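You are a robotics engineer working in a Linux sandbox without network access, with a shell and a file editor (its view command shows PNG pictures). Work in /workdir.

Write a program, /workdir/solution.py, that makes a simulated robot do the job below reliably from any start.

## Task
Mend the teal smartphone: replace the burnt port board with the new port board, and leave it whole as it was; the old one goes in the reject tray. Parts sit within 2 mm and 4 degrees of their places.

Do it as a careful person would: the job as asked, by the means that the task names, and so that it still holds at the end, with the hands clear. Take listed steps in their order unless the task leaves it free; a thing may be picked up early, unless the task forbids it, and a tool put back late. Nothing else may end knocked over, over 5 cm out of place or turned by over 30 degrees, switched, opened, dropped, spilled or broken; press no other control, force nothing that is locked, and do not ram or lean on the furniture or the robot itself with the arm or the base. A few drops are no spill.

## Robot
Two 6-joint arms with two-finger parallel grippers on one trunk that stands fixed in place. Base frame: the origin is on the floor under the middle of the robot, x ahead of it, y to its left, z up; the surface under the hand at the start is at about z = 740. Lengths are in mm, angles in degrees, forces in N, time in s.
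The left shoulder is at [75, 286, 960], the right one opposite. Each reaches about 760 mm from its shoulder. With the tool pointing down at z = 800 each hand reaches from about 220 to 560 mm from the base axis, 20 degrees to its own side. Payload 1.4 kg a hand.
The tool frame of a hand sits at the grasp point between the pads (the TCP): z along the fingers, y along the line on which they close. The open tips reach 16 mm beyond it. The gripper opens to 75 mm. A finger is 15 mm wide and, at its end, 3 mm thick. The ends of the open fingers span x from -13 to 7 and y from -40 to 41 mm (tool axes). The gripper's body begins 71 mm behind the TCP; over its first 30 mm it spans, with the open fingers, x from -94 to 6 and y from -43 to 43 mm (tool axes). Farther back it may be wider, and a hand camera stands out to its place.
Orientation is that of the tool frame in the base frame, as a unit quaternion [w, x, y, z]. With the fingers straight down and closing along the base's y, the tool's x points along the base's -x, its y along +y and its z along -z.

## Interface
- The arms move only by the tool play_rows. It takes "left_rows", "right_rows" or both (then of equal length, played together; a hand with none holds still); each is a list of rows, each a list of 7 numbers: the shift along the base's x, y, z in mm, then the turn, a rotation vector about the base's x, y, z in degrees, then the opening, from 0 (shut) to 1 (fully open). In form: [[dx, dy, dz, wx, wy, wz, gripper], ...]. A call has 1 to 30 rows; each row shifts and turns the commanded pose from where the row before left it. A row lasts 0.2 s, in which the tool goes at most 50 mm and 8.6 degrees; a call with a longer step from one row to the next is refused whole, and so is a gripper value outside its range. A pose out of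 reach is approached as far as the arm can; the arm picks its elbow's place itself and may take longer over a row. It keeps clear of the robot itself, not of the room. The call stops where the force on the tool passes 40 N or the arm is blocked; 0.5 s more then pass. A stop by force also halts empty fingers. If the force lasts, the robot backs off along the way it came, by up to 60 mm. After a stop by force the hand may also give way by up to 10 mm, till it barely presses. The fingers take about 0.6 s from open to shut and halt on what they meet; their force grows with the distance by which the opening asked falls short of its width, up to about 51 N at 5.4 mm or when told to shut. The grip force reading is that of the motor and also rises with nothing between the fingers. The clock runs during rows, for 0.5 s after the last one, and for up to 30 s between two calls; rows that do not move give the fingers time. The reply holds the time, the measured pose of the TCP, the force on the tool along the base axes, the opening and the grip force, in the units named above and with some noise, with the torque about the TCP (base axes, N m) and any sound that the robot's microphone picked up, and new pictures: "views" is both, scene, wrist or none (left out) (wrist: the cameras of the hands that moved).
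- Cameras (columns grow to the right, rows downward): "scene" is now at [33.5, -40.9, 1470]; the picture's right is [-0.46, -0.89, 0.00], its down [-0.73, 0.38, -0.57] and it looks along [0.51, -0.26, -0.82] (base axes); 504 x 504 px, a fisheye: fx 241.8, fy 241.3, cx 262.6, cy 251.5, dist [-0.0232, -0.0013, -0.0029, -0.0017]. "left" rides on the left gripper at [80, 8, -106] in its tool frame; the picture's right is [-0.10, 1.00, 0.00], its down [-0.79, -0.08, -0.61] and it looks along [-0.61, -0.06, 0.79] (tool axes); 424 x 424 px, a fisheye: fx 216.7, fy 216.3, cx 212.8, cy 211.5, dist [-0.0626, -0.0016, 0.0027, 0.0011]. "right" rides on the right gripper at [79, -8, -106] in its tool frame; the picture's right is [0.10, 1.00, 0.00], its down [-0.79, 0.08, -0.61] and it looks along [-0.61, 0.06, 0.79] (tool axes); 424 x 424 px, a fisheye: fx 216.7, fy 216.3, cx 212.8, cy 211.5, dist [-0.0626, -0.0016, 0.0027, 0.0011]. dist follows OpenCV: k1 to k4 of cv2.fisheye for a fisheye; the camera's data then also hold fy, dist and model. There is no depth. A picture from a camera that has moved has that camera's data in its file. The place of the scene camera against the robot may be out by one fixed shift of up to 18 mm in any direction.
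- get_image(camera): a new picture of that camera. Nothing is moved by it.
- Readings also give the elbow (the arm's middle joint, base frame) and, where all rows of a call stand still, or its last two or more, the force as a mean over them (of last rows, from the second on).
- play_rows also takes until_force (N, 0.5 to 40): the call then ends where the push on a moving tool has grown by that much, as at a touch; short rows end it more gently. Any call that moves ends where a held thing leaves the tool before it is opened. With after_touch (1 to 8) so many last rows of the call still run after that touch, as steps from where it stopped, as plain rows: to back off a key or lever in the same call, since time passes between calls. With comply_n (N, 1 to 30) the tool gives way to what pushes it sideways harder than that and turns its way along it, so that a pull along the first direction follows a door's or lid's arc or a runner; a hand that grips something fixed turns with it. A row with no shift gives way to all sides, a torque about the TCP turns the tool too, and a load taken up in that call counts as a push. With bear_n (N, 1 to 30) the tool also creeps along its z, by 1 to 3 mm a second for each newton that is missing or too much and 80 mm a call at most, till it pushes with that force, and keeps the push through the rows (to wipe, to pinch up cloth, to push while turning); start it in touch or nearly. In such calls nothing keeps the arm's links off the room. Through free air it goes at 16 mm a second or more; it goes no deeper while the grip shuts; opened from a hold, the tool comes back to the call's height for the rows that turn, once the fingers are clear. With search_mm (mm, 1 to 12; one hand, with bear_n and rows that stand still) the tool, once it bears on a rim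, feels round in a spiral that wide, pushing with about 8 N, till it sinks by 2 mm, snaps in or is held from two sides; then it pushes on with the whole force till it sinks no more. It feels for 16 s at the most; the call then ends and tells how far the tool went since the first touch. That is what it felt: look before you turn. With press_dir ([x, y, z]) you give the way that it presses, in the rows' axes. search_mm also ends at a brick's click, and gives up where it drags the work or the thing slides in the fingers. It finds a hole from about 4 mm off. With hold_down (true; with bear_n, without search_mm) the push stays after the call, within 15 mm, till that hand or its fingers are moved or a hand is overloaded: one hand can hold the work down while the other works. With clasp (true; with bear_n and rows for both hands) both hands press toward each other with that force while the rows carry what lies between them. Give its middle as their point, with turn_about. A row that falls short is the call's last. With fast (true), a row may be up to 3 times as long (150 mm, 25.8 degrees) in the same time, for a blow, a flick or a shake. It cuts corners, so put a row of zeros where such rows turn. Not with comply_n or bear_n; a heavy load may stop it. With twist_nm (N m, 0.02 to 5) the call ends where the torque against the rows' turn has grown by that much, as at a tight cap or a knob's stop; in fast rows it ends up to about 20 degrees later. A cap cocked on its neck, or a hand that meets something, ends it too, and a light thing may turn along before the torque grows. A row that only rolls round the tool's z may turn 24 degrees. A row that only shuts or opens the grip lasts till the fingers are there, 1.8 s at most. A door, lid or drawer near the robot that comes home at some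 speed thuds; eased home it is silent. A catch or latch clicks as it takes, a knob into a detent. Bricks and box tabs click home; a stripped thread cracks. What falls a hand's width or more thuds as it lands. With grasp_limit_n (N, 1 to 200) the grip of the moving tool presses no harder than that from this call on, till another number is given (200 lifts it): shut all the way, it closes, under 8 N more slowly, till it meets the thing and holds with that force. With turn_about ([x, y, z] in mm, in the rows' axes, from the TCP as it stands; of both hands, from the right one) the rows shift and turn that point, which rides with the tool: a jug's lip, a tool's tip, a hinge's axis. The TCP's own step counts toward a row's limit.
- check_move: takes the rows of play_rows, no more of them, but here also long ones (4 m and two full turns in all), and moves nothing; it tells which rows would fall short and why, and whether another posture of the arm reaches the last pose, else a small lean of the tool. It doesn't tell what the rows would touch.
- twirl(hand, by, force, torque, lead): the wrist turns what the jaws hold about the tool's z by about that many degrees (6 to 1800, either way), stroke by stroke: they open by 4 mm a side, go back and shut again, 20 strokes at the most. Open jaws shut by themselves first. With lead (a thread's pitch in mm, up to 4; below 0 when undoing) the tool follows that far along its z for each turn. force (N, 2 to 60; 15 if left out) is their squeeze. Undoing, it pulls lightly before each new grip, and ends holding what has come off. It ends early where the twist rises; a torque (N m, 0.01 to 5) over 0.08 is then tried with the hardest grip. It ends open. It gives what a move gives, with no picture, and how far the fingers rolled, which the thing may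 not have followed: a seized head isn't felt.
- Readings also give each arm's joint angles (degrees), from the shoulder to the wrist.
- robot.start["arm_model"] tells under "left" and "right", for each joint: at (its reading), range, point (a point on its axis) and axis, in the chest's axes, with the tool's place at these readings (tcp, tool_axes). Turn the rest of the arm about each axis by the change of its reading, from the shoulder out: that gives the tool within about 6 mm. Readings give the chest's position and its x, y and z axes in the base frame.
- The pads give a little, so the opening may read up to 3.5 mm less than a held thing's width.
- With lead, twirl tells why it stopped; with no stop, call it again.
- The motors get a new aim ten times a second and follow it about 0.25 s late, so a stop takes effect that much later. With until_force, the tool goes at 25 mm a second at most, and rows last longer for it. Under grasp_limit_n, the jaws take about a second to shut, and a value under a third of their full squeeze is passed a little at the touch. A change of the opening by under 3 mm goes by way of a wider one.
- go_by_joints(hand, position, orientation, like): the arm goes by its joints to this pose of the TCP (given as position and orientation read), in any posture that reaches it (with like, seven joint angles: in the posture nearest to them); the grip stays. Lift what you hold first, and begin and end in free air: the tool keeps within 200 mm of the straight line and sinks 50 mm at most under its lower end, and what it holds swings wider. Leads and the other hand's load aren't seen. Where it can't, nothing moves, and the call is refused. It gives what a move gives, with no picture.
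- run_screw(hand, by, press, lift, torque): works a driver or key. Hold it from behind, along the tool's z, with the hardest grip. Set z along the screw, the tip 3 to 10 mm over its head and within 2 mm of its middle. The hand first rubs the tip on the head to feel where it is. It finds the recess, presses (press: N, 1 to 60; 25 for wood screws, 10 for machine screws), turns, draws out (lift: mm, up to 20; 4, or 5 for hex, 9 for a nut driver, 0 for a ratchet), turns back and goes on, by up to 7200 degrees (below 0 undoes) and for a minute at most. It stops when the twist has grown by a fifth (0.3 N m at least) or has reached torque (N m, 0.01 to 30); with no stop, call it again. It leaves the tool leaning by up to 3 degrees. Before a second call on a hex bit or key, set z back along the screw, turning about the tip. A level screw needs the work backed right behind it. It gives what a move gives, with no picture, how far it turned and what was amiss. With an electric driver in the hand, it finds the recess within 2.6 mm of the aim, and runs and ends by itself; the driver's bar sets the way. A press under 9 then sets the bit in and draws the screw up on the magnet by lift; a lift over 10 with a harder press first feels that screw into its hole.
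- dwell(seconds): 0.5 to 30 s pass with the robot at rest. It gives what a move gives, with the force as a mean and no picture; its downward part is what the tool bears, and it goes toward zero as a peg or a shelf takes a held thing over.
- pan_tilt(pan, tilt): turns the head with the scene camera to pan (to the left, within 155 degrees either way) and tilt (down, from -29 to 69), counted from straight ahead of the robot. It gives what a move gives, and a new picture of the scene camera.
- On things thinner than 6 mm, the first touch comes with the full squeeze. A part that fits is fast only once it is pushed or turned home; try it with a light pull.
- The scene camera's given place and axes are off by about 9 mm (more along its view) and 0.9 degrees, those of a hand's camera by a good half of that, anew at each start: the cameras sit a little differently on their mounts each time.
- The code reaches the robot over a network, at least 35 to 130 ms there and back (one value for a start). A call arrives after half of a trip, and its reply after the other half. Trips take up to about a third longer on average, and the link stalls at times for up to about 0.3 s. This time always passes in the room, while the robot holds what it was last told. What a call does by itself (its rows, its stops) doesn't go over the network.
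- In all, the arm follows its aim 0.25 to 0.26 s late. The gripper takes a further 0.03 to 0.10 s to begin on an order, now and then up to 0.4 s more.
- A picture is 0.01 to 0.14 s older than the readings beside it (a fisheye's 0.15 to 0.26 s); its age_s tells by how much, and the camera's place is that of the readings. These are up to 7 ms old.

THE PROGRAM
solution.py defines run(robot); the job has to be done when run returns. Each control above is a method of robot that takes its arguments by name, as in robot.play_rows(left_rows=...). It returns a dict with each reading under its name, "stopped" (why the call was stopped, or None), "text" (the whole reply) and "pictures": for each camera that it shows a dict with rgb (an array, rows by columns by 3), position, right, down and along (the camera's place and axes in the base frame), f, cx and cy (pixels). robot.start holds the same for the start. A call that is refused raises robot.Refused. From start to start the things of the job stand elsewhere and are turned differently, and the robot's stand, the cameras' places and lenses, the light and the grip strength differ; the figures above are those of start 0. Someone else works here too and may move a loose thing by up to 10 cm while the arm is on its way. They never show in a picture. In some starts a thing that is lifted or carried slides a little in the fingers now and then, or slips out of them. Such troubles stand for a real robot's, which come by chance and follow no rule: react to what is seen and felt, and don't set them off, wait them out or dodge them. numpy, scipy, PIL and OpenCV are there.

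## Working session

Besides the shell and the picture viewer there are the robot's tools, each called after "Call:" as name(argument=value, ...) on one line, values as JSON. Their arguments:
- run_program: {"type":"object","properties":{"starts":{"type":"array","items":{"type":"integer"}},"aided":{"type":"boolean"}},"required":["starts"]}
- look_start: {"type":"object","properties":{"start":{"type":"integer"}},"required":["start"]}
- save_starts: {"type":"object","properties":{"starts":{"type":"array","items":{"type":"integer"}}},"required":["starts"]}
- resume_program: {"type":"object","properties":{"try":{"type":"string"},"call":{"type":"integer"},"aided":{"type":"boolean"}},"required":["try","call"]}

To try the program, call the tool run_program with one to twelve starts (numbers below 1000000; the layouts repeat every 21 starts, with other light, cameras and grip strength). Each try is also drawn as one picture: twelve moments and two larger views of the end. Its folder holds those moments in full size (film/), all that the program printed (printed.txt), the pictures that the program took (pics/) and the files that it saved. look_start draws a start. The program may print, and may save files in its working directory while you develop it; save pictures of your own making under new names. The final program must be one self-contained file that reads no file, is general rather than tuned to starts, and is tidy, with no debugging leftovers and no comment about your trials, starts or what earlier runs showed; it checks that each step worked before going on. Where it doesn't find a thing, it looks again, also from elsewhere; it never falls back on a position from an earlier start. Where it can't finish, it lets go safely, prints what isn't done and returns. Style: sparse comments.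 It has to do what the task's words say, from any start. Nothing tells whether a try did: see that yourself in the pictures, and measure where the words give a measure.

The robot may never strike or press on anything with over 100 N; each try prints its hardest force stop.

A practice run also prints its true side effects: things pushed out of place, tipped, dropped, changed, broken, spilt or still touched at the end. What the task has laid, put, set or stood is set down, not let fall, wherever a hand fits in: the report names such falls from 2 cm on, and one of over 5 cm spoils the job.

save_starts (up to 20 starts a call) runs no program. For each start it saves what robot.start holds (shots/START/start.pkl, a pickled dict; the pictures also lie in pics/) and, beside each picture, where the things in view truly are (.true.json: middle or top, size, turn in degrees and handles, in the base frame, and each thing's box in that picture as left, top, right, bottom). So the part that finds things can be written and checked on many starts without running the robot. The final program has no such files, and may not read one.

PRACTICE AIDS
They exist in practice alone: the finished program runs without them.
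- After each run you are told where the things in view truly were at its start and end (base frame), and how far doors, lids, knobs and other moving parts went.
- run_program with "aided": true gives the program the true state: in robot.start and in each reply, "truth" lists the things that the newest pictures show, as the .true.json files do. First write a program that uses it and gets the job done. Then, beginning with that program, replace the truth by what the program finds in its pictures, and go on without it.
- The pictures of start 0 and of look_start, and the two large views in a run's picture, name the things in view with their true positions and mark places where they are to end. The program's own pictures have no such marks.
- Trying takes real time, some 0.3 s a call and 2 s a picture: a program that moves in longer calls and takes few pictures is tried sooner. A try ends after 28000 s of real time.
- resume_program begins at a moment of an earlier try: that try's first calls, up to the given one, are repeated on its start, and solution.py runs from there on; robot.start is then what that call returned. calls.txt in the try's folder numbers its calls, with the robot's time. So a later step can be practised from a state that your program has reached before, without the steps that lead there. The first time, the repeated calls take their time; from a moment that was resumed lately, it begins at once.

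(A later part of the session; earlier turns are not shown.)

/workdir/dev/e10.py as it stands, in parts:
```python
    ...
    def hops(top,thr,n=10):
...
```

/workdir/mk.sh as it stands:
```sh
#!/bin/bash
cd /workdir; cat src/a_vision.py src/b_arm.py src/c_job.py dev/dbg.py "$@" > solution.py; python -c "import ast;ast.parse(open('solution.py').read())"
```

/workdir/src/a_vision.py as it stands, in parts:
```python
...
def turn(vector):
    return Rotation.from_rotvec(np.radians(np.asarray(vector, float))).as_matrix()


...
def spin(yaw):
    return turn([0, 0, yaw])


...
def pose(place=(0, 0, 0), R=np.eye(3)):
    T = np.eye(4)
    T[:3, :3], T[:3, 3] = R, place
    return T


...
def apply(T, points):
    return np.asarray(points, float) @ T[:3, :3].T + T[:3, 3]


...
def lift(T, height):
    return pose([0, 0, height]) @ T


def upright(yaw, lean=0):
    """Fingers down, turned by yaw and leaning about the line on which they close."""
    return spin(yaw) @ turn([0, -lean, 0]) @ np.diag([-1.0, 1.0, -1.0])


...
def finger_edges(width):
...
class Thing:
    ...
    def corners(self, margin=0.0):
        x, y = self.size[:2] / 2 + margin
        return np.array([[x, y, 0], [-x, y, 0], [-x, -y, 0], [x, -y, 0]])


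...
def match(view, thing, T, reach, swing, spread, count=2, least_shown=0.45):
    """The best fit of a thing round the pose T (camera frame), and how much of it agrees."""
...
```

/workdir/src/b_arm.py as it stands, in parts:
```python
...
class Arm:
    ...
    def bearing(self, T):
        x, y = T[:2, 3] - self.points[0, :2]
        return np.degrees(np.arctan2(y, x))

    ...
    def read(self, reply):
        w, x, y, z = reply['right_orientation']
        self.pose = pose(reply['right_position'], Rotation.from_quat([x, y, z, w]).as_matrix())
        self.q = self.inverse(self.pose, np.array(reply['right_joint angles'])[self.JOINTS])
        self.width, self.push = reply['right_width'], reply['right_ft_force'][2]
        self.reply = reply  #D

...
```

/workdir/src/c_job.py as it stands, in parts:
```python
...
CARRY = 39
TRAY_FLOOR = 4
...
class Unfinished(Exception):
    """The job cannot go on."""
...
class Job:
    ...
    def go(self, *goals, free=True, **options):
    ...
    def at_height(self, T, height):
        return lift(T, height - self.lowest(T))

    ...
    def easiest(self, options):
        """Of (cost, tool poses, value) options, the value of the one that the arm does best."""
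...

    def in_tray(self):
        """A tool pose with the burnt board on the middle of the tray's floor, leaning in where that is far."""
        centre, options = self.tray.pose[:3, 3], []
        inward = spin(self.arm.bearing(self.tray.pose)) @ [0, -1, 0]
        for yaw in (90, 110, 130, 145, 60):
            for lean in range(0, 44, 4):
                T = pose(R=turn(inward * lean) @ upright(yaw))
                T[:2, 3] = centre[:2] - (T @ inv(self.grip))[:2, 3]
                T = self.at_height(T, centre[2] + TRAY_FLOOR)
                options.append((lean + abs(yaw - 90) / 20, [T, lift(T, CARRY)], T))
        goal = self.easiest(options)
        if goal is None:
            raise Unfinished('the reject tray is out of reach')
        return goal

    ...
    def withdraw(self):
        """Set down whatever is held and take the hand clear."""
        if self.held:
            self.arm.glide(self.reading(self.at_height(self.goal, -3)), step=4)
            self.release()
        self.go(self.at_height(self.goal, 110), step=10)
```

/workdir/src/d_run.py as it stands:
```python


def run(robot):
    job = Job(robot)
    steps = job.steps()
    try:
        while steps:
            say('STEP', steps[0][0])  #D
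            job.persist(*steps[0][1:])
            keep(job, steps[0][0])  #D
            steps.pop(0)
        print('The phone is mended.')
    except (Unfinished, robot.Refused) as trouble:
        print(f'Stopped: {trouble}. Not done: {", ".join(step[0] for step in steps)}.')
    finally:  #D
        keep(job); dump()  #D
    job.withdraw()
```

```bash
cd /workdir; cat > sumry.sh <<'E'
#!/bin/bash
cd /workdir/runs; for d in $1_start*; do echo "== $d: $(grep -v '^$' $d/printed.txt | tr '\n' ' ' | cut -c1-200)"; python - $d <<'P'
import sys,re
L=open(sys.argv[1]+'/out.txt').read().split('\n'); step=''; hops={}; out=[]
for l in L:
    if l.startswith('STEP'): step=l[5:]
    if l.startswith('seat error'): hops[step]=hops.get(step,0)+1; last=l
    if l.startswith('RETRY'): out.append('R:'+l[6:])
    if l.startswith('jut'): out.append(l)
    if l.startswith('calibrate'): out.append('cal '+l.split()[1])
    if l.startswith('installed'): out.append('[%s hops=%d z=%s q=%s]'%(l.split()[1],hops[step],re.sub(r'[\[\]]',' ',last).split()[4],l[l.index(' 0.'):].split()[0] if ' 0.' in l else '?'))
    if '>>' in l and 'heard' not in l: out.append(l.strip()[:120])
q={}
for l in L:
    m=re.match(r'  (sight|search) (\D+) (\d\.\d+)',l)
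    if m: q.setdefault(m[2].split()[0],[]).append(float(m[3]))
print('  ',' | '.join(out)); print('   minq',{k:min(v) for k,v in q.items()})
P
done
E
chmod +x sumry.sh; ./sumry.sh 022
```

```text
== 022_start0: The phone is mended. 
   cal 0.9 | jut 1.1 | [new hops=3 z=2.1 q=0.87] | [speaker hops=2 z=0. q=0.86] | [back hops=1 z=-0.2 q=0.94]
   minq {'phone': 0.95, 'back': 0.77, 'speaker': 0.98, 'reject': 0.87, 'burnt': 0.85, 'new': 0.89}
== 022_start1: The phone is mended. 
   cal 0.91 | jut 3.1 | R:the grip on the new board is at the wrong depth | jut 4.4 | R:the grip on the new board is at the wrong depth | jut 2.0 | [new hops=8 z=3.5 q=0.73] | [speaker hops=2 z=-0.8 q=0.85] | [back hops=2 z=-0. q=0.91] | >> None ['right hand out of reach, approached as far as the arm can: row 5 (row 5: joint 4 at its end (1 is at the shoul
   minq {'phone': 0.88, 'back': 0.84, 'speaker': 0.92, 'reject': 0.96, 'burnt': 0.81, 'new': 0.91}
== 022_start14: The phone is mended. 
   cal 0.95 | jut 1.5 | [new hops=4 z=2.2 q=0.82] | [speaker hops=1 z=-0.1 q=0.84] | [back hops=1 z=2.1 q=0.93]
   minq {'phone': 0.95, 'back': 0.85, 'speaker': 0.96, 'reject': 0.97, 'burnt': 0.88, 'new': 0.91}
== 022_start3: The phone is mended. 
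   cal 0.89 | jut 2.8 | [new hops=4 z=2.9 q=0.87] | [speaker hops=1 z=-0.2 q=0.89] | [back hops=1 z=-0.2 q=0.98]
   minq {'phone': 0.95, 'back': 0.87, 'speaker': 0.97, 'reject': 0.97, 'burnt': 0.89, 'new': 0.93}
== 022_start4: The phone is mended. 
   cal 0.88 | R:something is in the way of the burnt board | jut 1.1 | [new hops=5 z=1.1 q=0.82] | [speaker hops=1 z=-0.2 q=0.87] | [back hops=2 z=0.1 q=0.9]
   minq {'phone': 0.93, 'back': 0.8, 'speaker': 0.97, 'reject': 0.96, 'burnt': 0.83, 'new': 0.93}
== 022_start5: The phone is mended. 
   cal 0.89 | jut 1.2 | [new hops=3 z=2.8 q=0.79] | [speaker hops=1 z=0.3 q=0.86] | [back hops=2 z=1. q=0.9]
   minq {'phone': 0.94, 'back': 0.69, 'speaker': 0.96, 'reject': 0.95, 'burnt': 0.82, 'new': 0.9}
== 022_start6: The phone is mended. 
   cal 0.88 | R:something is in the way of the burnt board | jut 2.2 | [new hops=6 z=0.7 q=0.78] | [speaker hops=1 z=1.9 q=0.81] | >> stopped in row 5 (right hand): the held thing left the tool; the commanded pose is now the measured one ['stopped in  | R:the back cover left the fingers | [back hops=1 z=1. q=0.91]
   minq {'phone': 0.9, 'back': 0.83, 'speaker': 0.9, 'reject': 0.95, 'burnt': 0.82, 'new': 0.91}
== 022_start8: The phone is mended. 
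   cal 0.91 | jut 0.5 | [new hops=2 z=1.1 q=0.82] | [speaker hops=1 z=0.1 q=0.91] | [back hops=1 z=3.1 q=0.95]
   minq {'phone': 0.95, 'back': 0.87, 'speaker': 0.99, 'reject': 0.97, 'burnt': 0.86, 'new': 0.91}
```

View /workdir/runs/022_start0/film.png

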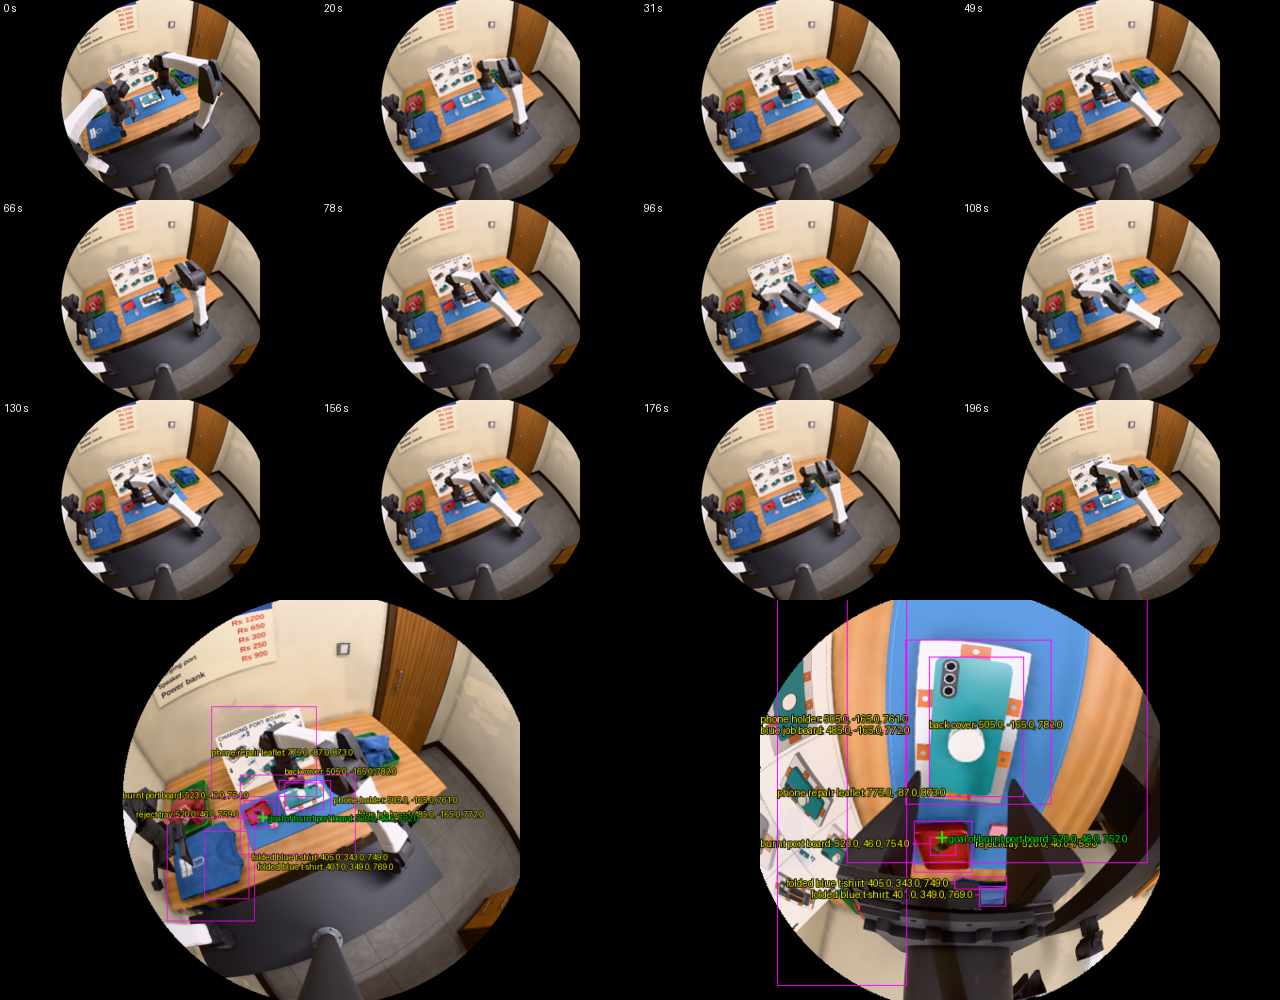

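```bash
cd /workdir && for s in 4 6; do echo "=== $s"; awk '/STEP put the burnt/,/STEP fit the new/' runs/022_start$s/out.txt | cut -c1-150 | tail -22; done; echo; awk '/STEP refit the back/,/KEEP end/' runs/022_start6/out.txt | cut -c1-190; tail -3 runs/022_start1/out.txt | cut -c1-400
```

```text
=== 4
easiest 26.8 26.75
go [483. 148.  59.] [-1.9  0.3 -4.3 -0.3  0.5 -0.2] -1.2 45.3 91.6
go [481. 151.  48.] [ 2.1  0.2  6.5  0.4 -0.1 -0.1] 0.2 45.3 93.0
go [479. 153.  37.] [ 3.5  3.1 13.6  1.3 -0.9  0.2] 1.7 45.3 94.4
go [479. 153.  32.] [ 4.   3.6 17.4  1.6 -1.1  0.1] 0.6 45.3 95.6
RETRY something is in the way of the burnt board
easiest 26.8 26.75
go [479. 153.  65.] [-0.1 -2.2 -7.7 -0.4  0.4  0. ] -1.7 45.3 97.8
go [479. 153.  65.] [ 1.1 -0.1  0.6 -0.2  0.3  0.2] -1.6 45.3 98.8
go [479. 153.  65.] [ 0.9  0.2  0.7 -0.   0.3  0.2] -1.0 45.3 100.0
look 16
  held burnt board 0.77 0.78 [-0.1  0.2 -0.2 -0.  -0.   0.1]
  sight reject tray 0.98 [ 0.8  0.   1.5 -0.3  0.5 -0.1] [483.1 158.3  12.5]
easiest 26.8 26.75
go [484. 148.  60.] [-2.7  2.5 -2.3  0.2  0.  -0.1] 0.8 45.3 101.6
go [481. 151.  49.] [ 0.4  1.2  7.   0.6 -0.2 -0.1] 1.5 45.3 103.0
go [480. 152.  38.] [ 0.8  0.5  3.4  0.3 -0.1  0.4] 1.2 45.3 104.4
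go [480. 152.  67.] [-0.6 -2.2 -5.2 -0.2  0.3  0.3] -2.1 56.4 107.6
look 17
  sight burnt board 0.83 [ 1.7  1.  -0.1  1.8 -1.9 -1.7] [485.6 159.9  16.4]
KEEP put the burnt board in the tray 107.6
STEP fit the new board
=== 6
easiest 26.9 26.75
go [534.  90.  55.] [-1.2  0.8 -3.5  0.   0.  -0.2] -0.7 45.4 93.6
go [532.  93.  44.] [ 2.4 -0.2  7.4  0.4 -0.4 -0.2] -0.3 45.4 95.0
go [530.  95.  33.] [ 5.   1.9 15.3  1.2 -1.2 -0. ] 2.0 45.4 96.4
go [530.  95.  28.] [ 5.7  3.3 17.9  1.4 -1.5 -0.1] 1.2 45.4 97.5
RETRY something is in the way of the burnt board
easiest 26.9 26.75
go [530.  95.  66.] [ 2.7 -2.2 -3.8  0.1 -0.  -0.1] -1.6 45.4 100.1
go [530.  95.  66.] [ 1.2 -1.2 -2.2  0.1 -0.   0.1] -2.1 45.4 101.2
look 16
  held burnt board 0.77 0.83 [-0.1  0.3 -0.4 -0.1  0.  -0. ]
  sight reject tray 0.97 [-0.9 -1.1 -0.1 -0.9 -0.  -0.2] [538.3 100.5   5.9]
easiest 26.8 26.75
go [533.  89.  55.] [-2.9  2.1 -0.3  0.   0.  -0.1] -0.2 45.4 103.0
go [531.  92.  44.] [ 1.9  2.4 11.6  0.8 -0.7 -0. ] 1.5 45.4 104.4
go [529.  94.  33.] [ 0.6 -0.6  5.   0.1 -0.   0.1] 1.3 45.4 105.8
go [529.  94.  67.] [-1.4 -3.4 -8.9 -0.6  0.7 -0. ] -2.9 56.4 109.1
go [529.  94.  67.] [ 0.9 -0.5  0.4 -0.3  0.2  0.1] -1.2 56.4 110.1
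look 17
  sight burnt board 0.82 [-0.2 -2.2  0.5  0.7 -1.4 -0.3] [538.7  97.8  10.4]
KEEP put the burnt board in the tray 110.1
STEP fit the new board

STEP refit the back cover
easiest 1.5 1.5
go [ 514. -314.   72.] [ 0.6 -1.7 -0.   0.4 -0.  -0.2] -0.8 62.4 185.8
look 35
  sight back cover 0.89 [-0.4 -3.2 -1.8 -0.6  0.3 -0.2] [ 514.3 -311.1   -0.3]
go [ 514. -312.   55.] [ 0.3  1.1  0.3 -0.1 -0.1  0.3] 0.9 62.4 187.7
go [ 514. -308.   44.] [ 0.5  0.3  0.7  0.1 -0.2  0.3] 1.6 62.4 189.0
look 36
  sight back cover 0.87 [ 0.1  3.5 -1.8 -0.3  0.7  0.1] [ 514.5 -307.6   -2.1]
go [ 514. -302.   34.] [ 0.7 -0.1 -0.1  0.1 -0.2  0.2] 1.2 62.4 190.5
go [ 514. -300.   28.] [-0.2 -0.8 -0.8 -0.  -0.2  0.2] 2.0 62.4 191.7
miss [-0.3 -0.8 -0.8]
go [ 514. -300.   44.] [-2.4 -0.9 -4.2 -0.1  0.3  0.2] -2.7 33.6 196.2
   >> stopped in row 5 (right hand): the held thing left the tool; the commanded pose is now the measured one ['stopped in row 5 (right hand): the held thing left the tool; the commanded pos
go [ 514. -300.   65.] [-1.3 -1.9 -1.8 -0.1  0.2  0. ] -0.3 4.6 198.2
RETRY the back cover left the fingers
easiest 15.0 15.0
go [ 505. -287.  101.] [-0.8  0.2 -1.4 -0.   0.1  0.3] -2.2 61.8 201.3
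look 37
  search back cover 0.87 [ 510.8 -305.2   -0.2] 5.1
easiest 1.5 1.5
go [ 510. -311.   70.] [ 0.6 -0.5  0.9  0.  -0.4  0.1] 0.0 61.8 206.4
look 38
  sight back cover 0.88 [ 0.3 -2.3 -0.7 -0.3  0.4 -0.4] [ 511.1 -307.6   -0.9]
go [ 510. -308.   54.] [ 0.2 -0.4 -0.   0.   0.   0.3] 1.4 61.8 208.1
go [ 510. -305.   43.] [-0.1  0.1 -0.6  0.   0.   0.3] 1.9 61.8 209.4
look 39
  sight back cover 0.88 [-0.1  3.5 -1.4 -0.4  0.8  0.2] [ 511.  -304.1   -2.3]
go [ 510. -298.   34.] [ 0.3 -0.5  0.9  0.1 -0.1  0.1] 1.6 61.8 210.9
go [ 510. -296.   28.] [-0.2  0.5  0.2 -0.  -0.   0.1] 0.8 61.8 212.1
miss [-0.2  0.5  0.2]
go [ 510. -296.   44.] [-2.7  0.8 -2.3 -0.1  0.5  0.2] -2.2 33.6 216.6
go [ 510. -296.   69.] [-2.4  1.5 -2.2 -0.1  0.5  0.2] -2.8 33.6 218.4
KEEP back cover held 218.4
go [ 510. -104.   69.] [-0.6  1.7 -1.4  0.4 -0.   0.6] -0.4 33.6 220.9
look 40
  held back cover 0.88 0.88 [-0.6  0.7 -0.5 -0.3  0.2 -0. ]
  sight phone 0.99 [-3.2 -1.  -2.  -0.3  0.4  0. ] [ 505. -109.   -2.]
go [ 505. -101.   45.] [ 0.9  0.5  5.9  0.3  0.  -0. ] 2.7 33.6 224.3
look 41
  held back cover 0.88 0.88 [-0.  -0.  -0.1 -0.1  0.2  0. ]
  sight phone 0.97 [ 0.5  1.2 -0.2  0.2 -0.3  0.1] [ 506.  -107.5   -0.2]
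seat error [ 0.4 -0.5  1.   0.   0.5 -0.1]
   >> None ['heard: snap']
go [ 506. -100.   37.] [ 0.3 -0.3 12.7 -0.2  0.4 -0.2] 7.5 33.6 225.9
go [ 506. -100.   82.] [ 0.8 -0.9  0.5 -0.2 -0.1 -0.2] -2.0 61.6 229.7
look 42
  sight phone 1.0 [-0.2 -1.1  1.6 -0.1  0.3 -0.1] [ 505.5 -108.7    1.6]
installed back cover 0.91 [-0.1 -0.1  0.   0.  -0.1 -0. ]
KEEP refit the back cover 229.7
KEEP end 229.7
KEEP end 244.0
   >> None ['right hand out of reach, approached as far as the arm can: row 5 (row 5: joint 4 at its end (1 is at the shoulder); short by 10.0 mm and 1.0 degrees)']
go [ 515. -110.  126.] [ -1.4  -0.9 -15.1   0.9  -1.3  -0.3] 0.1 61.5 245.8
```

```bash
cd /workdir && python - <<'E'
p='src/c_job.py'; s=open(p).read()
a=s.index("    def in_tray"); b=s.index("        goal = self.easiest(options)\n        if goal is None:\n            raise Unfinished('the reject")
s=s[:a]+'''    def in_tray(self):
        """A tool pose with the burnt board on the tray's floor and the fingers clear of its walls."""
        tray, board, options = self.tray.pose, apply(inv(self.grip), self.burnt.corners()), []
        fingers = np.vstack([finger_edges(self.burnt.width + 10)[:, :3], board])
        inward = spin(self.arm.bearing(tray)) @ [0, -1, 0]
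        for yaw in (90, 110, 130, 145, 60):
            for lean in range(0, 44, 4):
                T = self.at_height(pose(R=turn(inward * lean) @ upright(yaw)), tray[2, 3] + TRAY_FLOOR)
                points = apply(inv(tray) @ T, fingers)
                low = np.vstack([points[points[:, 2] < self.tray.size[2] + 3], points[-4:]])
                T = pose(tray[:3, :2] @ (low.min(0) + low.max(0))[:2] / -2) @ T
                options.append((lean + abs(yaw - 90) / 20, [T, lift(T, CARRY)], T))
'''+s[b:]
s=s.replace("""        self.go(self.at_height(self.goal, 110), step=10)""","""        back = pose(spin(self.arm.bearing(self.goal)) @ [-50, 0, 0])
        self.go(self.at_height(self.goal, 70), back @ self.at_height(self.goal, 110), step=10)""")
open(p,'w').write(s)
E
cat > final.sh <<'E'
#!/bin/bash
cd /workdir; cat src/a_vision.py src/b_arm.py src/c_job.py src/d_run.py | grep -v '#D$' > solution.py; python -c "import ast;ast.parse(open('solution.py').read())"
E
chmod +x final.sh; ./final.sh; cp solution.py /workdir/dev/final_v1.py; ./mk.sh src/d_run.py
```

```text
(no output)
```

Call:
run_program(starts=[21,22,23,25,27,28,30,31,32,33,34,36])

```text
start 21: the program ran to its end; ended at 192 s after 131 calls; force stops 0; side effects: none; picture: runs/023_start21/film.png
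truly, at the start (base frame, mm): new port board middle [435.0, 0.0, 759.0], turned -90.0 degrees; back cover middle [505.0, -165.0, 782.0], turned -90.0 degrees; scrap top [523.0, 48.0, 752.0], turned -80.0 degrees; blue job board middle [485.0, -165.0, 772.0], turned -90.0 degrees; phone holder middle [505.0, -165.0, 761.0], turned -90.0 degrees; reject tray middle [523.0, 48.0, 759.0], turned -80.0 degrees; folded blue t-shirt middle [401.0, 349.0, 769.0], turned -179.0 degrees; folded blue t-shirt middle [405.0, 343.0, 749.0], turned 179.0 degrees
truly, at the end (base frame, mm): new port board middle [505.0, -101.0, 769.0], turned -90.0 degrees; back cover middle [505.0, -165.0, 782.0], turned -90.0 degrees; burnt port board middle [535.0, 53.0, 754.0], turned -34.0 degrees; scrap top [523.0, 48.0, 752.0], turned -81.0 degrees; phone holder middle [505.0, -165.0, 761.0], turned -90.0 degrees; blue job board middle [485.0, -165.0, 772.0], turned -90.0 degrees; reject tray middle [523.0, 48.0, 759.0], turned -81.0 degrees; folded blue t-shirt middle [401.0, 349.0, 769.0], turned -179.0 degrees; folded blue t-shirt middle [405.0, 343.0, 749.0], turned 179.0 degrees; phone repair leaflet middle [775.0, -87.0, 873.0], turned -88.0 degrees; blue t-shirt middle [612.0, -595.0, 796.0], its own corners (two of the hem, then the upper outer ends) [[549.0, -655.0, 745.0], [597.0, -648.0, 745.0], [731.0, -600.0, 745.0], [612.0, -690.0, 745.0]], the middle of its top edge [679.0, -590.0, 815.0], 11% lying open
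The phone is mended.

start 22: the program ran to its end; ended at 214 s after 145 calls; force stops 0; side effects: none; picture: runs/023_start22/film.png
truly, at the start (base frame, mm): new port board middle [435.0, 50.0, 759.0], turned -90.0 degrees; back cover middle [505.0, -115.0, 782.0], turned -90.0 degrees; scrap top [540.0, 90.0, 752.0], turned -90.0 degrees; blue job board middle [485.0, -115.0, 772.0], turned -90.0 degrees; phone holder middle [505.0, -115.0, 761.0], turned -90.0 degrees; reject tray middle [540.0, 90.0, 759.0], turned -90.0 degrees; folded blue t-shirt middle [401.0, 399.0, 769.0], turned -179.0 degrees; folded blue t-shirt middle [405.0, 393.0, 749.0], turned 179.0 degrees
truly, at the end (base frame, mm): new port board middle [505.0, -51.0, 769.0], turned -90.0 degrees; back cover middle [505.0, -115.0, 782.0], turned -90.0 degrees; burnt port board middle [551.0, 99.0, 754.0], turned -15.0 degrees; scrap top [540.0, 90.0, 752.0], turned -90.0 degrees; blue job board middle [485.0, -115.0, 772.0], turned -90.0 degrees; phone holder middle [505.0, -115.0, 761.0], turned -90.0 degrees; folded blue t-shirt middle [401.0, 399.0, 769.0], turned -179.0 degrees; folded blue t-shirt middle [405.0, 393.0, 749.0], turned 179.0 degrees; reject tray middle [540.0, 90.0, 759.0], turned -90.0 degrees; phone repair leaflet middle [797.0, -31.0, 873.0], turned -105.0 degrees; blue t-shirt middle [612.0, -545.0, 796.0], its own corners (two of the hem, then the upper outer ends) [[549.0, -605.0, 745.0], [597.0, -598.0, 745.0], [731.0, -550.0, 745.0], [612.0, -640.0, 745.0]], the middle of its top edge [679.0, -540.0, 815.0], 11% lying open
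The phone is mended.

start 23: the program ran to its end; ended at 220 s after 150 calls; force stops 0; side effects: none; picture: runs/023_start23/film.png
truly, at the start (base frame, mm): new port board middle [385.0, 100.0, 759.0], turned -90.0 degrees; back cover middle [455.0, -65.0, 782.0], turned -90.0 degrees; scrap top [490.0, 140.0, 752.0], turned -90.0 degrees; phone holder middle [455.0, -65.0, 761.0], turned -90.0 degrees; blue job board middle [435.0, -65.0, 772.0], turned -90.0 degrees; reject tray middle [490.0, 140.0, 759.0], turned -90.0 degrees; folded blue t-shirt middle [351.0, 449.0, 769.0], turned -179.0 degrees; folded blue t-shirt middle [355.0, 443.0, 749.0], turned 179.0 degrees; phone repair leaflet middle [710.0, -15.0, 873.0], turned -82.0 degrees
truly, at the end (base frame, mm): new port board middle [455.0, -1.0, 769.0], turned -89.0 degrees; back cover middle [455.0, -65.0, 782.0], turned -90.0 degrees; burnt port board middle [508.0, 149.0, 754.0], turned -35.0 degrees; scrap top [490.0, 140.0, 752.0], turned -90.0 degrees; phone holder middle [455.0, -65.0, 761.0], turned -90.0 degrees; blue job board middle [435.0, -65.0, 772.0], turned -90.0 degrees; reject tray middle [490.0, 140.0, 759.0], turned -90.0 degrees; folded blue t-shirt middle [351.0, 449.0, 769.0], turned -179.0 degrees; phone repair leaflet middle [710.0, -15.0, 873.0], turned -82.0 degrees; folded blue t-shirt middle [355.0, 443.0, 749.0], turned 179.0 degrees; blue t-shirt middle [562.0, -495.0, 796.0], its own corners (two of the hem, then the upper outer ends) [[499.0, -555.0, 745.0], [547.0, -548.0, 745.0], [681.0, -500.0, 745.0], [562.0, -590.0, 745.0]], the middle of its top edge [629.0, -490.0, 815.0], 11% lying open
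The phone is mended.

start 25: the program ran to its end; ended at 222 s after 154 calls; force stops 0; side effects: none; picture: runs/023_start25/film.png
truly, at the start (base frame, mm): new port board middle [385.0, 100.0, 759.0], turned -90.0 degrees; back cover middle [455.0, -65.0, 782.0], turned -90.0 degrees; scrap top [490.0, 140.0, 752.0], turned -90.0 degrees; phone holder middle [455.0, -65.0, 761.0], turned -90.0 degrees; blue job board middle [435.0, -65.0, 772.0], turned -90.0 degrees; reject tray middle [490.0, 140.0, 759.0], turned -90.0 degrees; folded blue t-shirt middle [351.0, 449.0, 769.0], turned -179.0 degrees; folded blue t-shirt middle [355.0, 443.0, 749.0], turned 179.0 degrees; phone repair leaflet middle [723.0, 59.0, 873.0], turned -105.0 degrees
truly, at the end (base frame, mm): new port board middle [455.0, -1.0, 769.0], turned -90.0 degrees; back cover middle [455.0, -65.0, 782.0], turned -90.0 degrees; burnt port board middle [502.0, 148.0, 754.0], turned -34.0 degrees; scrap top [490.0, 140.0, 752.0], turned -90.0 degrees; phone holder middle [455.0, -65.0, 761.0], turned -90.0 degrees; blue job board middle [435.0, -65.0, 772.0], turned -90.0 degrees; reject tray middle [490.0, 140.0, 759.0], turned -90.0 degrees; folded blue t-shirt middle [351.0, 449.0, 769.0], turned -179.0 degrees; folded blue t-shirt middle [355.0, 443.0, 749.0], turned 179.0 degrees; phone repair leaflet middle [723.0, 59.0, 873.0], turned -105.0 degrees; blue t-shirt middle [562.0, -495.0, 796.0], its own corners (two of the hem, then the upper outer ends) [[499.0, -555.0, 745.0], [547.0, -548.0, 745.0], [681.0, -500.0, 745.0], [562.0, -590.0, 745.0]], the middle of its top edge [629.0, -490.0, 815.0], 11% lying open
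The phone is mended.

start 27: the program ran to its end; ended at 216 s after 152 calls; force stops 0; side effects: none; picture: runs/023_start27/film.png
truly, at the start (base frame, mm): new port board middle [435.0, 50.0, 759.0], turned -90.0 degrees; back cover middle [505.0, -115.0, 782.0], turned -90.0 degrees; scrap top [540.0, 90.0, 752.0], turned -90.0 degrees; blue job board middle [485.0, -115.0, 772.0], turned -90.0 degrees; phone holder middle [505.0, -115.0, 761.0], turned -90.0 degrees; reject tray middle [540.0, 90.0, 759.0], turned -90.0 degrees; folded blue t-shirt middle [401.0, 399.0, 769.0], turned -179.0 degrees; folded blue t-shirt middle [405.0, 393.0, 749.0], turned 179.0 degrees; phone repair leaflet middle [724.0, -41.0, 873.0], turned -89.0 degrees
truly, at the end (base frame, mm): new port board middle [505.0, -51.0, 769.0], turned -89.0 degrees; back cover middle [505.0, -115.0, 782.0], turned -90.0 degrees; burnt port board middle [555.0, 102.0, 754.0], turned -33.0 degrees; scrap top [540.0, 90.0, 752.0], turned -90.0 degrees; phone holder middle [505.0, -115.0, 761.0], turned -90.0 degrees; blue job board middle [485.0, -115.0, 772.0], turned -90.0 degrees; reject tray middle [540.0, 90.0, 759.0], turned -90.0 degrees; folded blue t-shirt middle [401.0, 399.0, 769.0], turned -179.0 degrees; phone repair leaflet middle [724.0, -41.0, 873.0], turned -89.0 degrees; folded blue t-shirt middle [405.0, 393.0, 749.0], turned 179.0 degrees; blue t-shirt middle [612.0, -545.0, 796.0], its own corners (two of the hem, then the upper outer ends) [[549.0, -605.0, 745.0], [597.0, -598.0, 745.0], [731.0, -550.0, 745.0], [612.0, -640.0, 745.0]], the middle of its top edge [679.0, -540.0, 815.0], 11% lying open
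The phone is mended.

start 28: the program ran to its end; ended at 209 s after 144 calls; force stops 0; side effects: none; picture: runs/023_start28/film.png
truly, at the start (base frame, mm): new port board middle [385.0, 0.0, 759.0], turned -90.0 degrees; back cover middle [455.0, -165.0, 782.0], turned -90.0 degrees; scrap top [476.0, 20.0, 752.0], turned -104.0 degrees; phone holder middle [455.0, -165.0, 761.0], turned -90.0 degrees; blue job board middle [435.0, -165.0, 772.0], turned -90.0 degrees; reject tray middle [476.0, 20.0, 759.0], turned -104.0 degrees; folded blue t-shirt middle [351.0, 349.0, 769.0], turned -179.0 degrees; folded blue t-shirt middle [355.0, 343.0, 749.0], turned 179.0 degrees; phone repair leaflet middle [710.0, -45.0, 873.0], turned -102.0 degrees
truly, at the end (base frame, mm): new port board middle [455.0, -102.0, 769.0], turned -90.0 degrees; back cover middle [455.0, -165.0, 782.0], turned -90.0 degrees; burnt port board middle [488.0, 20.0, 754.0], turned -35.0 degrees; scrap top [476.0, 20.0, 752.0], turned -104.0 degrees; phone holder middle [455.0, -165.0, 761.0], turned -90.0 degrees; blue job board middle [435.0, -165.0, 772.0], turned -90.0 degrees; reject tray middle [476.0, 20.0, 759.0], turned -104.0 degrees; folded blue t-shirt middle [351.0, 349.0, 769.0], turned -179.0 degrees; folded blue t-shirt middle [355.0, 343.0, 749.0], turned 179.0 degrees; phone repair leaflet middle [710.0, -45.0, 873.0], turned -102.0 degrees; red t-shirt middle [650.0, 399.0, 788.0], its own corners (two of the hem, then the upper outer ends) [[764.0, 350.0, 746.0], [644.0, 356.0, 746.0], [666.0, 307.0, 746.0], [747.0, 437.0, 777.0]], the middle of its top edge [702.0, 414.0, 824.0], 12% lying open
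The phone is mended.

start 30: the program ran to its end; ended at 232 s after 164 calls; force stops 0; side effects: none; picture: runs/023_start30/film.png
truly, at the start (base frame, mm): new port board middle [335.0, 100.0, 759.0], turned -90.0 degrees; back cover middle [405.0, -65.0, 782.0], turned -90.0 degrees; scrap top [440.0, 140.0, 752.0], turned -90.0 degrees; phone holder middle [405.0, -65.0, 761.0], turned -90.0 degrees; blue job board middle [385.0, -65.0, 772.0], turned -90.0 degrees; reject tray middle [440.0, 140.0, 759.0], turned -90.0 degrees; folded blue t-shirt middle [301.0, 449.0, 769.0], turned -179.0 degrees; folded blue t-shirt middle [305.0, 443.0, 749.0], turned 179.0 degrees; phone repair leaflet middle [699.0, -11.0, 873.0], turned -88.0 degrees
truly, at the end (base frame, mm): new port board middle [405.0, -1.0, 769.0], turned -90.0 degrees; back cover middle [405.0, -65.0, 782.0], turned -90.0 degrees; burnt port board middle [453.0, 148.0, 754.0], turned -33.0 degrees; scrap top [440.0, 140.0, 752.0], turned -90.0 degrees; phone holder middle [405.0, -65.0, 761.0], turned -90.0 degrees; blue job board middle [385.0, -65.0, 772.0], turned -90.0 degrees; reject tray middle [440.0, 140.0, 759.0], turned -90.0 degrees; folded blue t-shirt middle [301.0, 449.0, 769.0], turned -179.0 degrees; folded blue t-shirt middle [305.0, 443.0, 749.0], turned 179.0 degrees; phone repair leaflet middle [699.0, -11.0, 873.0], turned -88.0 degrees; red t-shirt middle [600.0, 499.0, 788.0], its own corners (two of the hem, then the upper outer ends) [[714.0, 450.0, 746.0], [594.0, 456.0, 746.0], [616.0, 407.0, 746.0], [697.0, 537.0, 777.0]], the middle of its top edge [652.0, 514.0, 824.0], 12% lying open; blue t-shirt middle [512.0, -495.0, 796.0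], its own corners (two of the hem, then the upper outer ends) [[449.0, -555.0, 745.0], [497.0, -548.0, 745.0], [631.0, -500.0, 745.0], [512.0, -590.0, 745.0]], the middle of its top edge [579.0, -490.0, 815.0], 11% lying open
The phone is mended.

start 31: the program ran to its end; ended at 206 s after 154 calls; force stops 0; side effects: none; picture: runs/023_start31/film.png
truly, at the start (base frame, mm): new port board middle [335.0, -50.0, 759.0], turned -90.0 degrees; back cover middle [405.0, -215.0, 782.0], turned -90.0 degrees; scrap top [440.0, -10.0, 752.0], turned -90.0 degrees; reject tray middle [440.0, -10.0, 759.0], turned -90.0 degrees; phone holder middle [405.0, -215.0, 761.0], turned -90.0 degrees; blue job board middle [385.0, -215.0, 772.0], turned -90.0 degrees; folded blue t-shirt middle [301.0, 299.0, 769.0], turned -179.0 degrees; folded blue t-shirt middle [305.0, 293.0, 749.0], turned 179.0 degrees; phone repair leaflet middle [681.0, -141.0, 873.0], turned -103.0 degrees
truly, at the end (base frame, mm): new port board middle [406.0, -152.0, 769.0], turned -90.0 degrees; back cover middle [405.0, -215.0, 782.0], turned -90.0 degrees; burnt port board middle [441.0, -16.0, 754.0], turned -88.0 degrees; scrap top [439.0, -10.0, 752.0], turned -90.0 degrees; phone holder middle [405.0, -215.0, 761.0], turned -90.0 degrees; blue job board middle [385.0, -215.0, 772.0], turned -90.0 degrees; folded blue t-shirt middle [301.0, 299.0, 769.0], turned -179.0 degrees; folded blue t-shirt middle [305.0, 293.0, 749.0], turned 179.0 degrees; reject tray middle [439.0, -10.0, 759.0], turned -90.0 degrees; phone repair leaflet middle [681.0, -141.0, 873.0], turned -103.0 degrees; red t-shirt middle [600.0, 349.0, 788.0], its own corners (two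 of the hem, then the upper outer ends) [[714.0, 300.0, 746.0], [594.0, 306.0, 746.0], [616.0, 257.0, 746.0], [697.0, 387.0, 777.0]], the middle of its top edge [652.0, 364.0, 824.0], 12% lying open; wash tub middle [602.0, 358.0, 762.0], turned 90.0 degrees
The phone is mended.

start 32: the program ran to its end; ended at 186 s after 132 calls; force stops 0; side effects: none; picture: runs/023_start32/film.png
truly, at the start (base frame, mm): new port board middle [385.0, 100.0, 759.0], turned -90.0 degrees; back cover middle [455.0, -65.0, 782.0], turned -90.0 degrees; scrap top [490.0, 140.0, 752.0], turned -90.0 degrees; phone holder middle [455.0, -65.0, 761.0], turned -90.0 degrees; blue job board middle [435.0, -65.0, 772.0], turned -90.0 degrees; reject tray middle [490.0, 140.0, 759.0], turned -90.0 degrees; folded blue t-shirt middle [351.0, 449.0, 769.0], turned -179.0 degrees; folded blue t-shirt middle [355.0, 443.0, 749.0], turned 179.0 degrees
truly, at the end (base frame, mm): new port board middle [455.0, -2.0, 769.0], turned -91.0 degrees; back cover middle [455.0, -65.0, 782.0], turned -90.0 degrees; burnt port board middle [507.0, 152.0, 754.0], turned -29.0 degrees; scrap top [490.0, 140.0, 752.0], turned -90.0 degrees; phone holder middle [455.0, -65.0, 761.0], turned -90.0 degrees; blue job board middle [435.0, -65.0, 772.0], turned -90.0 degrees; reject tray middle [490.0, 140.0, 759.0], turned -90.0 degrees; folded blue t-shirt middle [351.0, 449.0, 769.0], turned -179.0 degrees; folded blue t-shirt middle [355.0, 443.0, 749.0], turned 179.0 degrees; phone repair leaflet middle [745.0, 30.0, 873.0], turned -77.0 degrees; blue t-shirt middle [562.0, -495.0, 796.0], its own corners (two of the hem, then the upper outer ends) [[499.0, -555.0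, 745.0], [547.0, -548.0, 745.0], [681.0, -500.0, 745.0], [562.0, -590.0, 745.0]], the middle of its top edge [629.0, -490.0, 815.0], 11% lying open
The phone is mended.

start 33: the program ran to its end; ended at 236 s after 168 calls; force stops 0; side effects: none; picture: runs/023_start33/film.png
truly, at the start (base frame, mm): new port board middle [385.0, 50.0, 759.0], turned -90.0 degrees; back cover middle [455.0, -115.0, 782.0], turned -90.0 degrees; scrap top [490.0, 90.0, 752.0], turned -90.0 degrees; phone holder middle [455.0, -115.0, 761.0], turned -90.0 degrees; blue job board middle [435.0, -115.0, 772.0], turned -90.0 degrees; reject tray middle [490.0, 90.0, 759.0], turned -90.0 degrees; folded blue t-shirt middle [351.0, 399.0, 769.0], turned -179.0 degrees; folded blue t-shirt middle [355.0, 393.0, 749.0], turned 179.0 degrees
truly, at the end (base frame, mm): new port board middle [455.0, -52.0, 769.0], turned -90.0 degrees; back cover middle [455.0, -115.0, 782.0], turned -90.0 degrees; burnt port board middle [504.0, 97.0, 754.0], turned -34.0 degrees; scrap top [489.0, 89.0, 752.0], turned -90.0 degrees; phone holder middle [455.0, -115.0, 761.0], turned -90.0 degrees; blue job board middle [435.0, -115.0, 772.0], turned -90.0 degrees; folded blue t-shirt middle [351.0, 399.0, 769.0], turned -179.0 degrees; reject tray middle [489.0, 89.0, 759.0], turned -90.0 degrees; folded blue t-shirt middle [355.0, 393.0, 749.0], turned 179.0 degrees; phone repair leaflet middle [755.0, -45.0, 873.0], turned -99.0 degrees; blue t-shirt middle [562.0, -545.0, 796.0], its own corners (two of the hem, then the upper outer ends) [[499.0, -605.0, 745.0], [547.0, -598.0, 745.0], [681.0, -550.0, 745.0], [562.0, -640.0, 745.0]], the middle of its top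 edge [629.0, -540.0, 815.0], 11% lying open
The phone is mended.

start 34: the program ran to its end; ended at 216 s after 154 calls; force stops 0; side effects: none; picture: runs/023_start34/film.png
truly, at the start (base frame, mm): new port board middle [335.0, 0.0, 759.0], turned -90.0 degrees; back cover middle [405.0, -165.0, 782.0], turned -90.0 degrees; scrap top [440.0, 40.0, 752.0], turned -90.0 degrees; phone holder middle [405.0, -165.0, 761.0], turned -90.0 degrees; blue job board middle [385.0, -165.0, 772.0], turned -90.0 degrees; reject tray middle [440.0, 40.0, 759.0], turned -90.0 degrees; folded blue t-shirt middle [301.0, 349.0, 769.0], turned -179.0 degrees; folded blue t-shirt middle [305.0, 343.0, 749.0], turned 179.0 degrees; phone repair leaflet middle [698.0, -69.0, 873.0], turned -87.0 degrees
truly, at the end (base frame, mm): new port board middle [405.0, -101.0, 769.0], turned -90.0 degrees; back cover middle [405.0, -165.0, 782.0], turned -90.0 degrees; burnt port board middle [450.0, 40.0, 754.0], turned -35.0 degrees; scrap top [440.0, 40.0, 752.0], turned -90.0 degrees; phone holder middle [405.0, -165.0, 761.0], turned -90.0 degrees; blue job board middle [385.0, -165.0, 772.0], turned -90.0 degrees; folded blue t-shirt middle [301.0, 349.0, 769.0], turned -179.0 degrees; folded blue t-shirt middle [305.0, 343.0, 749.0], turned 179.0 degrees; reject tray middle [440.0, 40.0, 759.0], turned -90.0 degrees; phone repair leaflet middle [698.0, -69.0, 873.0], turned -87.0 degrees; red t-shirt middle [600.0, 399.0, 788.0], its own corners (two of the hem, then the upper outer ends) [[714.0, 350.0, 746.0], [594.0, 356.0, 746.0], [616.0, 307.0, 746.0], [697.0, 437.0, 777.0]], the middle of its top edge [652.0, 414.0, 824.0], 12% lying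 open; wash tub middle [602.0, 408.0, 762.0], turned 90.0 degrees; blue t-shirt middle [512.0, -595.0, 796.0], its own corners (two of the hem, then the upper outer ends) [[449.0, -655.0, 745.0], [497.0, -648.0, 745.0], [631.0, -600.0, 745.0], [512.0, -690.0, 745.0]], the middle of its top edge [579.0, -590.0, 815.0], 11% lying open
The phone is mended.

start 36: the program ran to its end; ended at 184 s after 127 calls; force stops 0; side effects: none; picture: runs/023_start36/film.png
truly, at the start (base frame, mm): new port board middle [385.0, -50.0, 759.0], turned -90.0 degrees; back cover middle [455.0, -215.0, 782.0], turned -90.0 degrees; scrap top [490.0, -10.0, 752.0], turned -90.0 degrees; reject tray middle [490.0, -10.0, 759.0], turned -90.0 degrees; phone holder middle [455.0, -215.0, 761.0], turned -90.0 degrees; blue job board middle [435.0, -215.0, 772.0], turned -90.0 degrees; folded blue t-shirt middle [351.0, 299.0, 769.0], turned -179.0 degrees; folded blue t-shirt middle [355.0, 293.0, 749.0], turned 179.0 degrees
truly, at the end (base frame, mm): new port board middle [455.0, -152.0, 769.0], turned -90.0 degrees; back cover middle [455.0, -215.0, 782.0], turned -90.0 degrees; burnt port board middle [494.0, -13.0, 754.0], turned -34.0 degrees; scrap top [492.0, -8.0, 752.0], turned -90.0 degrees; phone holder middle [455.0, -215.0, 761.0], turned -90.0 degrees; blue job board middle [435.0, -215.0, 772.0], turned -90.0 degrees; folded blue t-shirt middle [351.0, 299.0, 769.0], turned -179.0 degrees; reject tray middle [492.0, -8.0, 759.0], turned -90.0 degrees; folded blue t-shirt middle [355.0, 293.0, 749.0], turned 179.0 degrees; phone repair leaflet middle [693.0, -183.0, 873.0], turned -87.0 degrees; red t-shirt middle [650.0, 349.0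, 788.0], its own corners (two of the hem, then the upper outer ends) [[764.0, 300.0, 746.0], [644.0, 306.0, 746.0], [666.0, 257.0, 746.0], [747.0, 387.0, 777.0]], the middle of its top edge [702.0, 364.0, 824.0], 12% lying open
The phone is mended.
```

```bash
cd /workdir; ./sumry.sh 023
```

```text
== 023_start21: The phone is mended. 
   cal 0.86 | jut 2.3 | [new hops=3 z=3.9 q=0.83] | [speaker hops=1 z=0.6 q=0.89] | [back hops=1 z=0.4 q=0.96]
   minq {'phone': 0.93, 'back': 0.8, 'speaker': 0.99, 'reject': 0.88, 'burnt': 0.82, 'new': 0.93}
== 023_start22: The phone is mended. 
   cal 0.88 | jut 1.9 | [new hops=4 z=3. q=0.59] | [speaker hops=2 z=-0.6 q=0.76] | [back hops=3 z=2.5 q=0.96]
   minq {'phone': 0.88, 'back': 0.88, 'speaker': 0.83, 'reject': 0.92, 'burnt': 0.85, 'new': 0.89}
== 023_start23: The phone is mended. 
   cal 0.9 | jut 1.8 | [new hops=7 z=4. q=0.75] | [speaker hops=3 z=-1.1 q=0.86] | [back hops=1 z=0.6 q=0.9]
   minq {'phone': 0.94, 'back': 0.8, 'speaker': 0.94, 'reject': 0.94, 'burnt': 0.86, 'new': 0.92}
== 023_start25: The phone is mended. 
   cal 0.89 | jut 3.9 | R:the grip on the new board is at the wrong depth | jut 2.9 | [new hops=7 z=4.2 q=0.81] | [speaker hops=2 z=-0.4 q=0.86] | [back hops=2 z=0.4 q=0.9]
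   minq {'phone': 0.83, 'back': 0.83, 'speaker': 0.96, 'reject': 0.97, 'burnt': 0.83, 'new': 0.91}
== 023_start27: The phone is mended. 
   cal 0.91 | jut 4.5 | R:the grip on the new board is at the wrong depth | jut 0.1 | [new hops=4 z=4.3 q=0.79] | [speaker hops=2 z=-0.5 q=0.86] | [back hops=2 z=0.2 q=0.93]
   minq {'phone': 0.94, 'back': 0.66, 'speaker': 0.94, 'reject': 0.88, 'burnt': 0.83, 'new': 0.92}
== 023_start28: The phone is mended. 
   cal 0.88 | jut 5.1 | R:the grip on the new board is at the wrong depth | jut 1.8 | [new hops=4 z=4.3 q=0.83] | [speaker hops=1 z=-0.4 q=0.91] | [back hops=1 z=-0.2 q=0.95]
   minq {'phone': 0.93, 'back': 0.81, 'speaker': 0.98, 'reject': 0.98, 'burnt': 0.83, 'new': 0.9}
== 023_start30: The phone is mended. 
   cal 0.83 | R:the fingers are not round the burnt board | jut 3.5 | R:the grip on the new board is at the wrong depth | jut 0.8 | [new hops=6 z=1.5 q=0.85] | [speaker hops=4 z=0.4 q=0.86] | [back hops=1 z=0.8 q=0.94]
   minq {'phone': 0.94, 'back': 0.81, 'speaker': 0.98, 'reject': 0.97, 'burnt': 0.76, 'new': 0.92}
== 023_start31: The phone is mended. 
   cal 0.91 | jut 3.7 | R:the grip on the new board is at the wrong depth | jut 3.4 | R:the grip on the new board is at the wrong depth | jut 2.7 | [new hops=3 z=2.9 q=0.79] | [speaker hops=1 z=0.2 q=0.9] | [back hops=1 z=3.2 q=0.97]
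   minq {'phone': 0.94, 'back': 0.82, 'speaker': 0.97, 'reject': 0.96, 'burnt': 0.82, 'new': 0.87}
== 023_start32: The phone is mended. 
   cal 0.91 | jut 1.2 | [new hops=1 z=1. q=0.8] | [speaker hops=1 z=0.1 q=0.85] | [back hops=2 z=0.3 q=0.94]
   minq {'phone': 0.94, 'back': 0.82, 'speaker': 0.95, 'reject': 0.88, 'burnt': 0.78, 'new': 0.94}
== 023_start33: The phone is mended. 
   cal 0.92 | jut 4.3 | R:the grip on the new board is at the wrong depth | jut 5.9 | R:the grip on the new board is at the wrong depth | R:the fingers are not round the new board | jut 0.9 | [new hops=1 z=0.9 q=0.75] | [speaker hops=1 z=0.4 q=0.9] | R:the back cover is not where it was | [back hops=3 z=-0.1 q=0.9]
   minq {'phone': 0.94, 'back': 0.13, 'speaker': 1.0, 'reject': 0.97, 'burnt': 0.82, 'new': 0.91}
== 023_start34: The phone is mended. 
   cal 0.92 | jut 3.0 | R:the grip on the new board is at the wrong depth | jut 4.5 | R:the grip on the new board is at the wrong depth | jut 2.8 | [new hops=3 z=3.3 q=0.81] | [speaker hops=1 z=0.3 q=0.9] | [back hops=1 z=-0.1 q=0.93]
   minq {'phone': 0.93, 'back': 0.79, 'speaker': 0.97, 'reject': 0.97, 'burnt': 0.89, 'new': 0.9}
== 023_start36: The phone is mended. 
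   cal 0.9 | jut 2.3 | [new hops=2 z=3.7 q=0.84] | [speaker hops=1 z=0.9 q=0.92] | [back hops=1 z=0.1 q=0.95]
   minq {'phone': 0.95, 'back': 0.83, 'speaker': 0.95, 'reject': 0.95, 'burnt': 0.79, 'new': 0.91}
```

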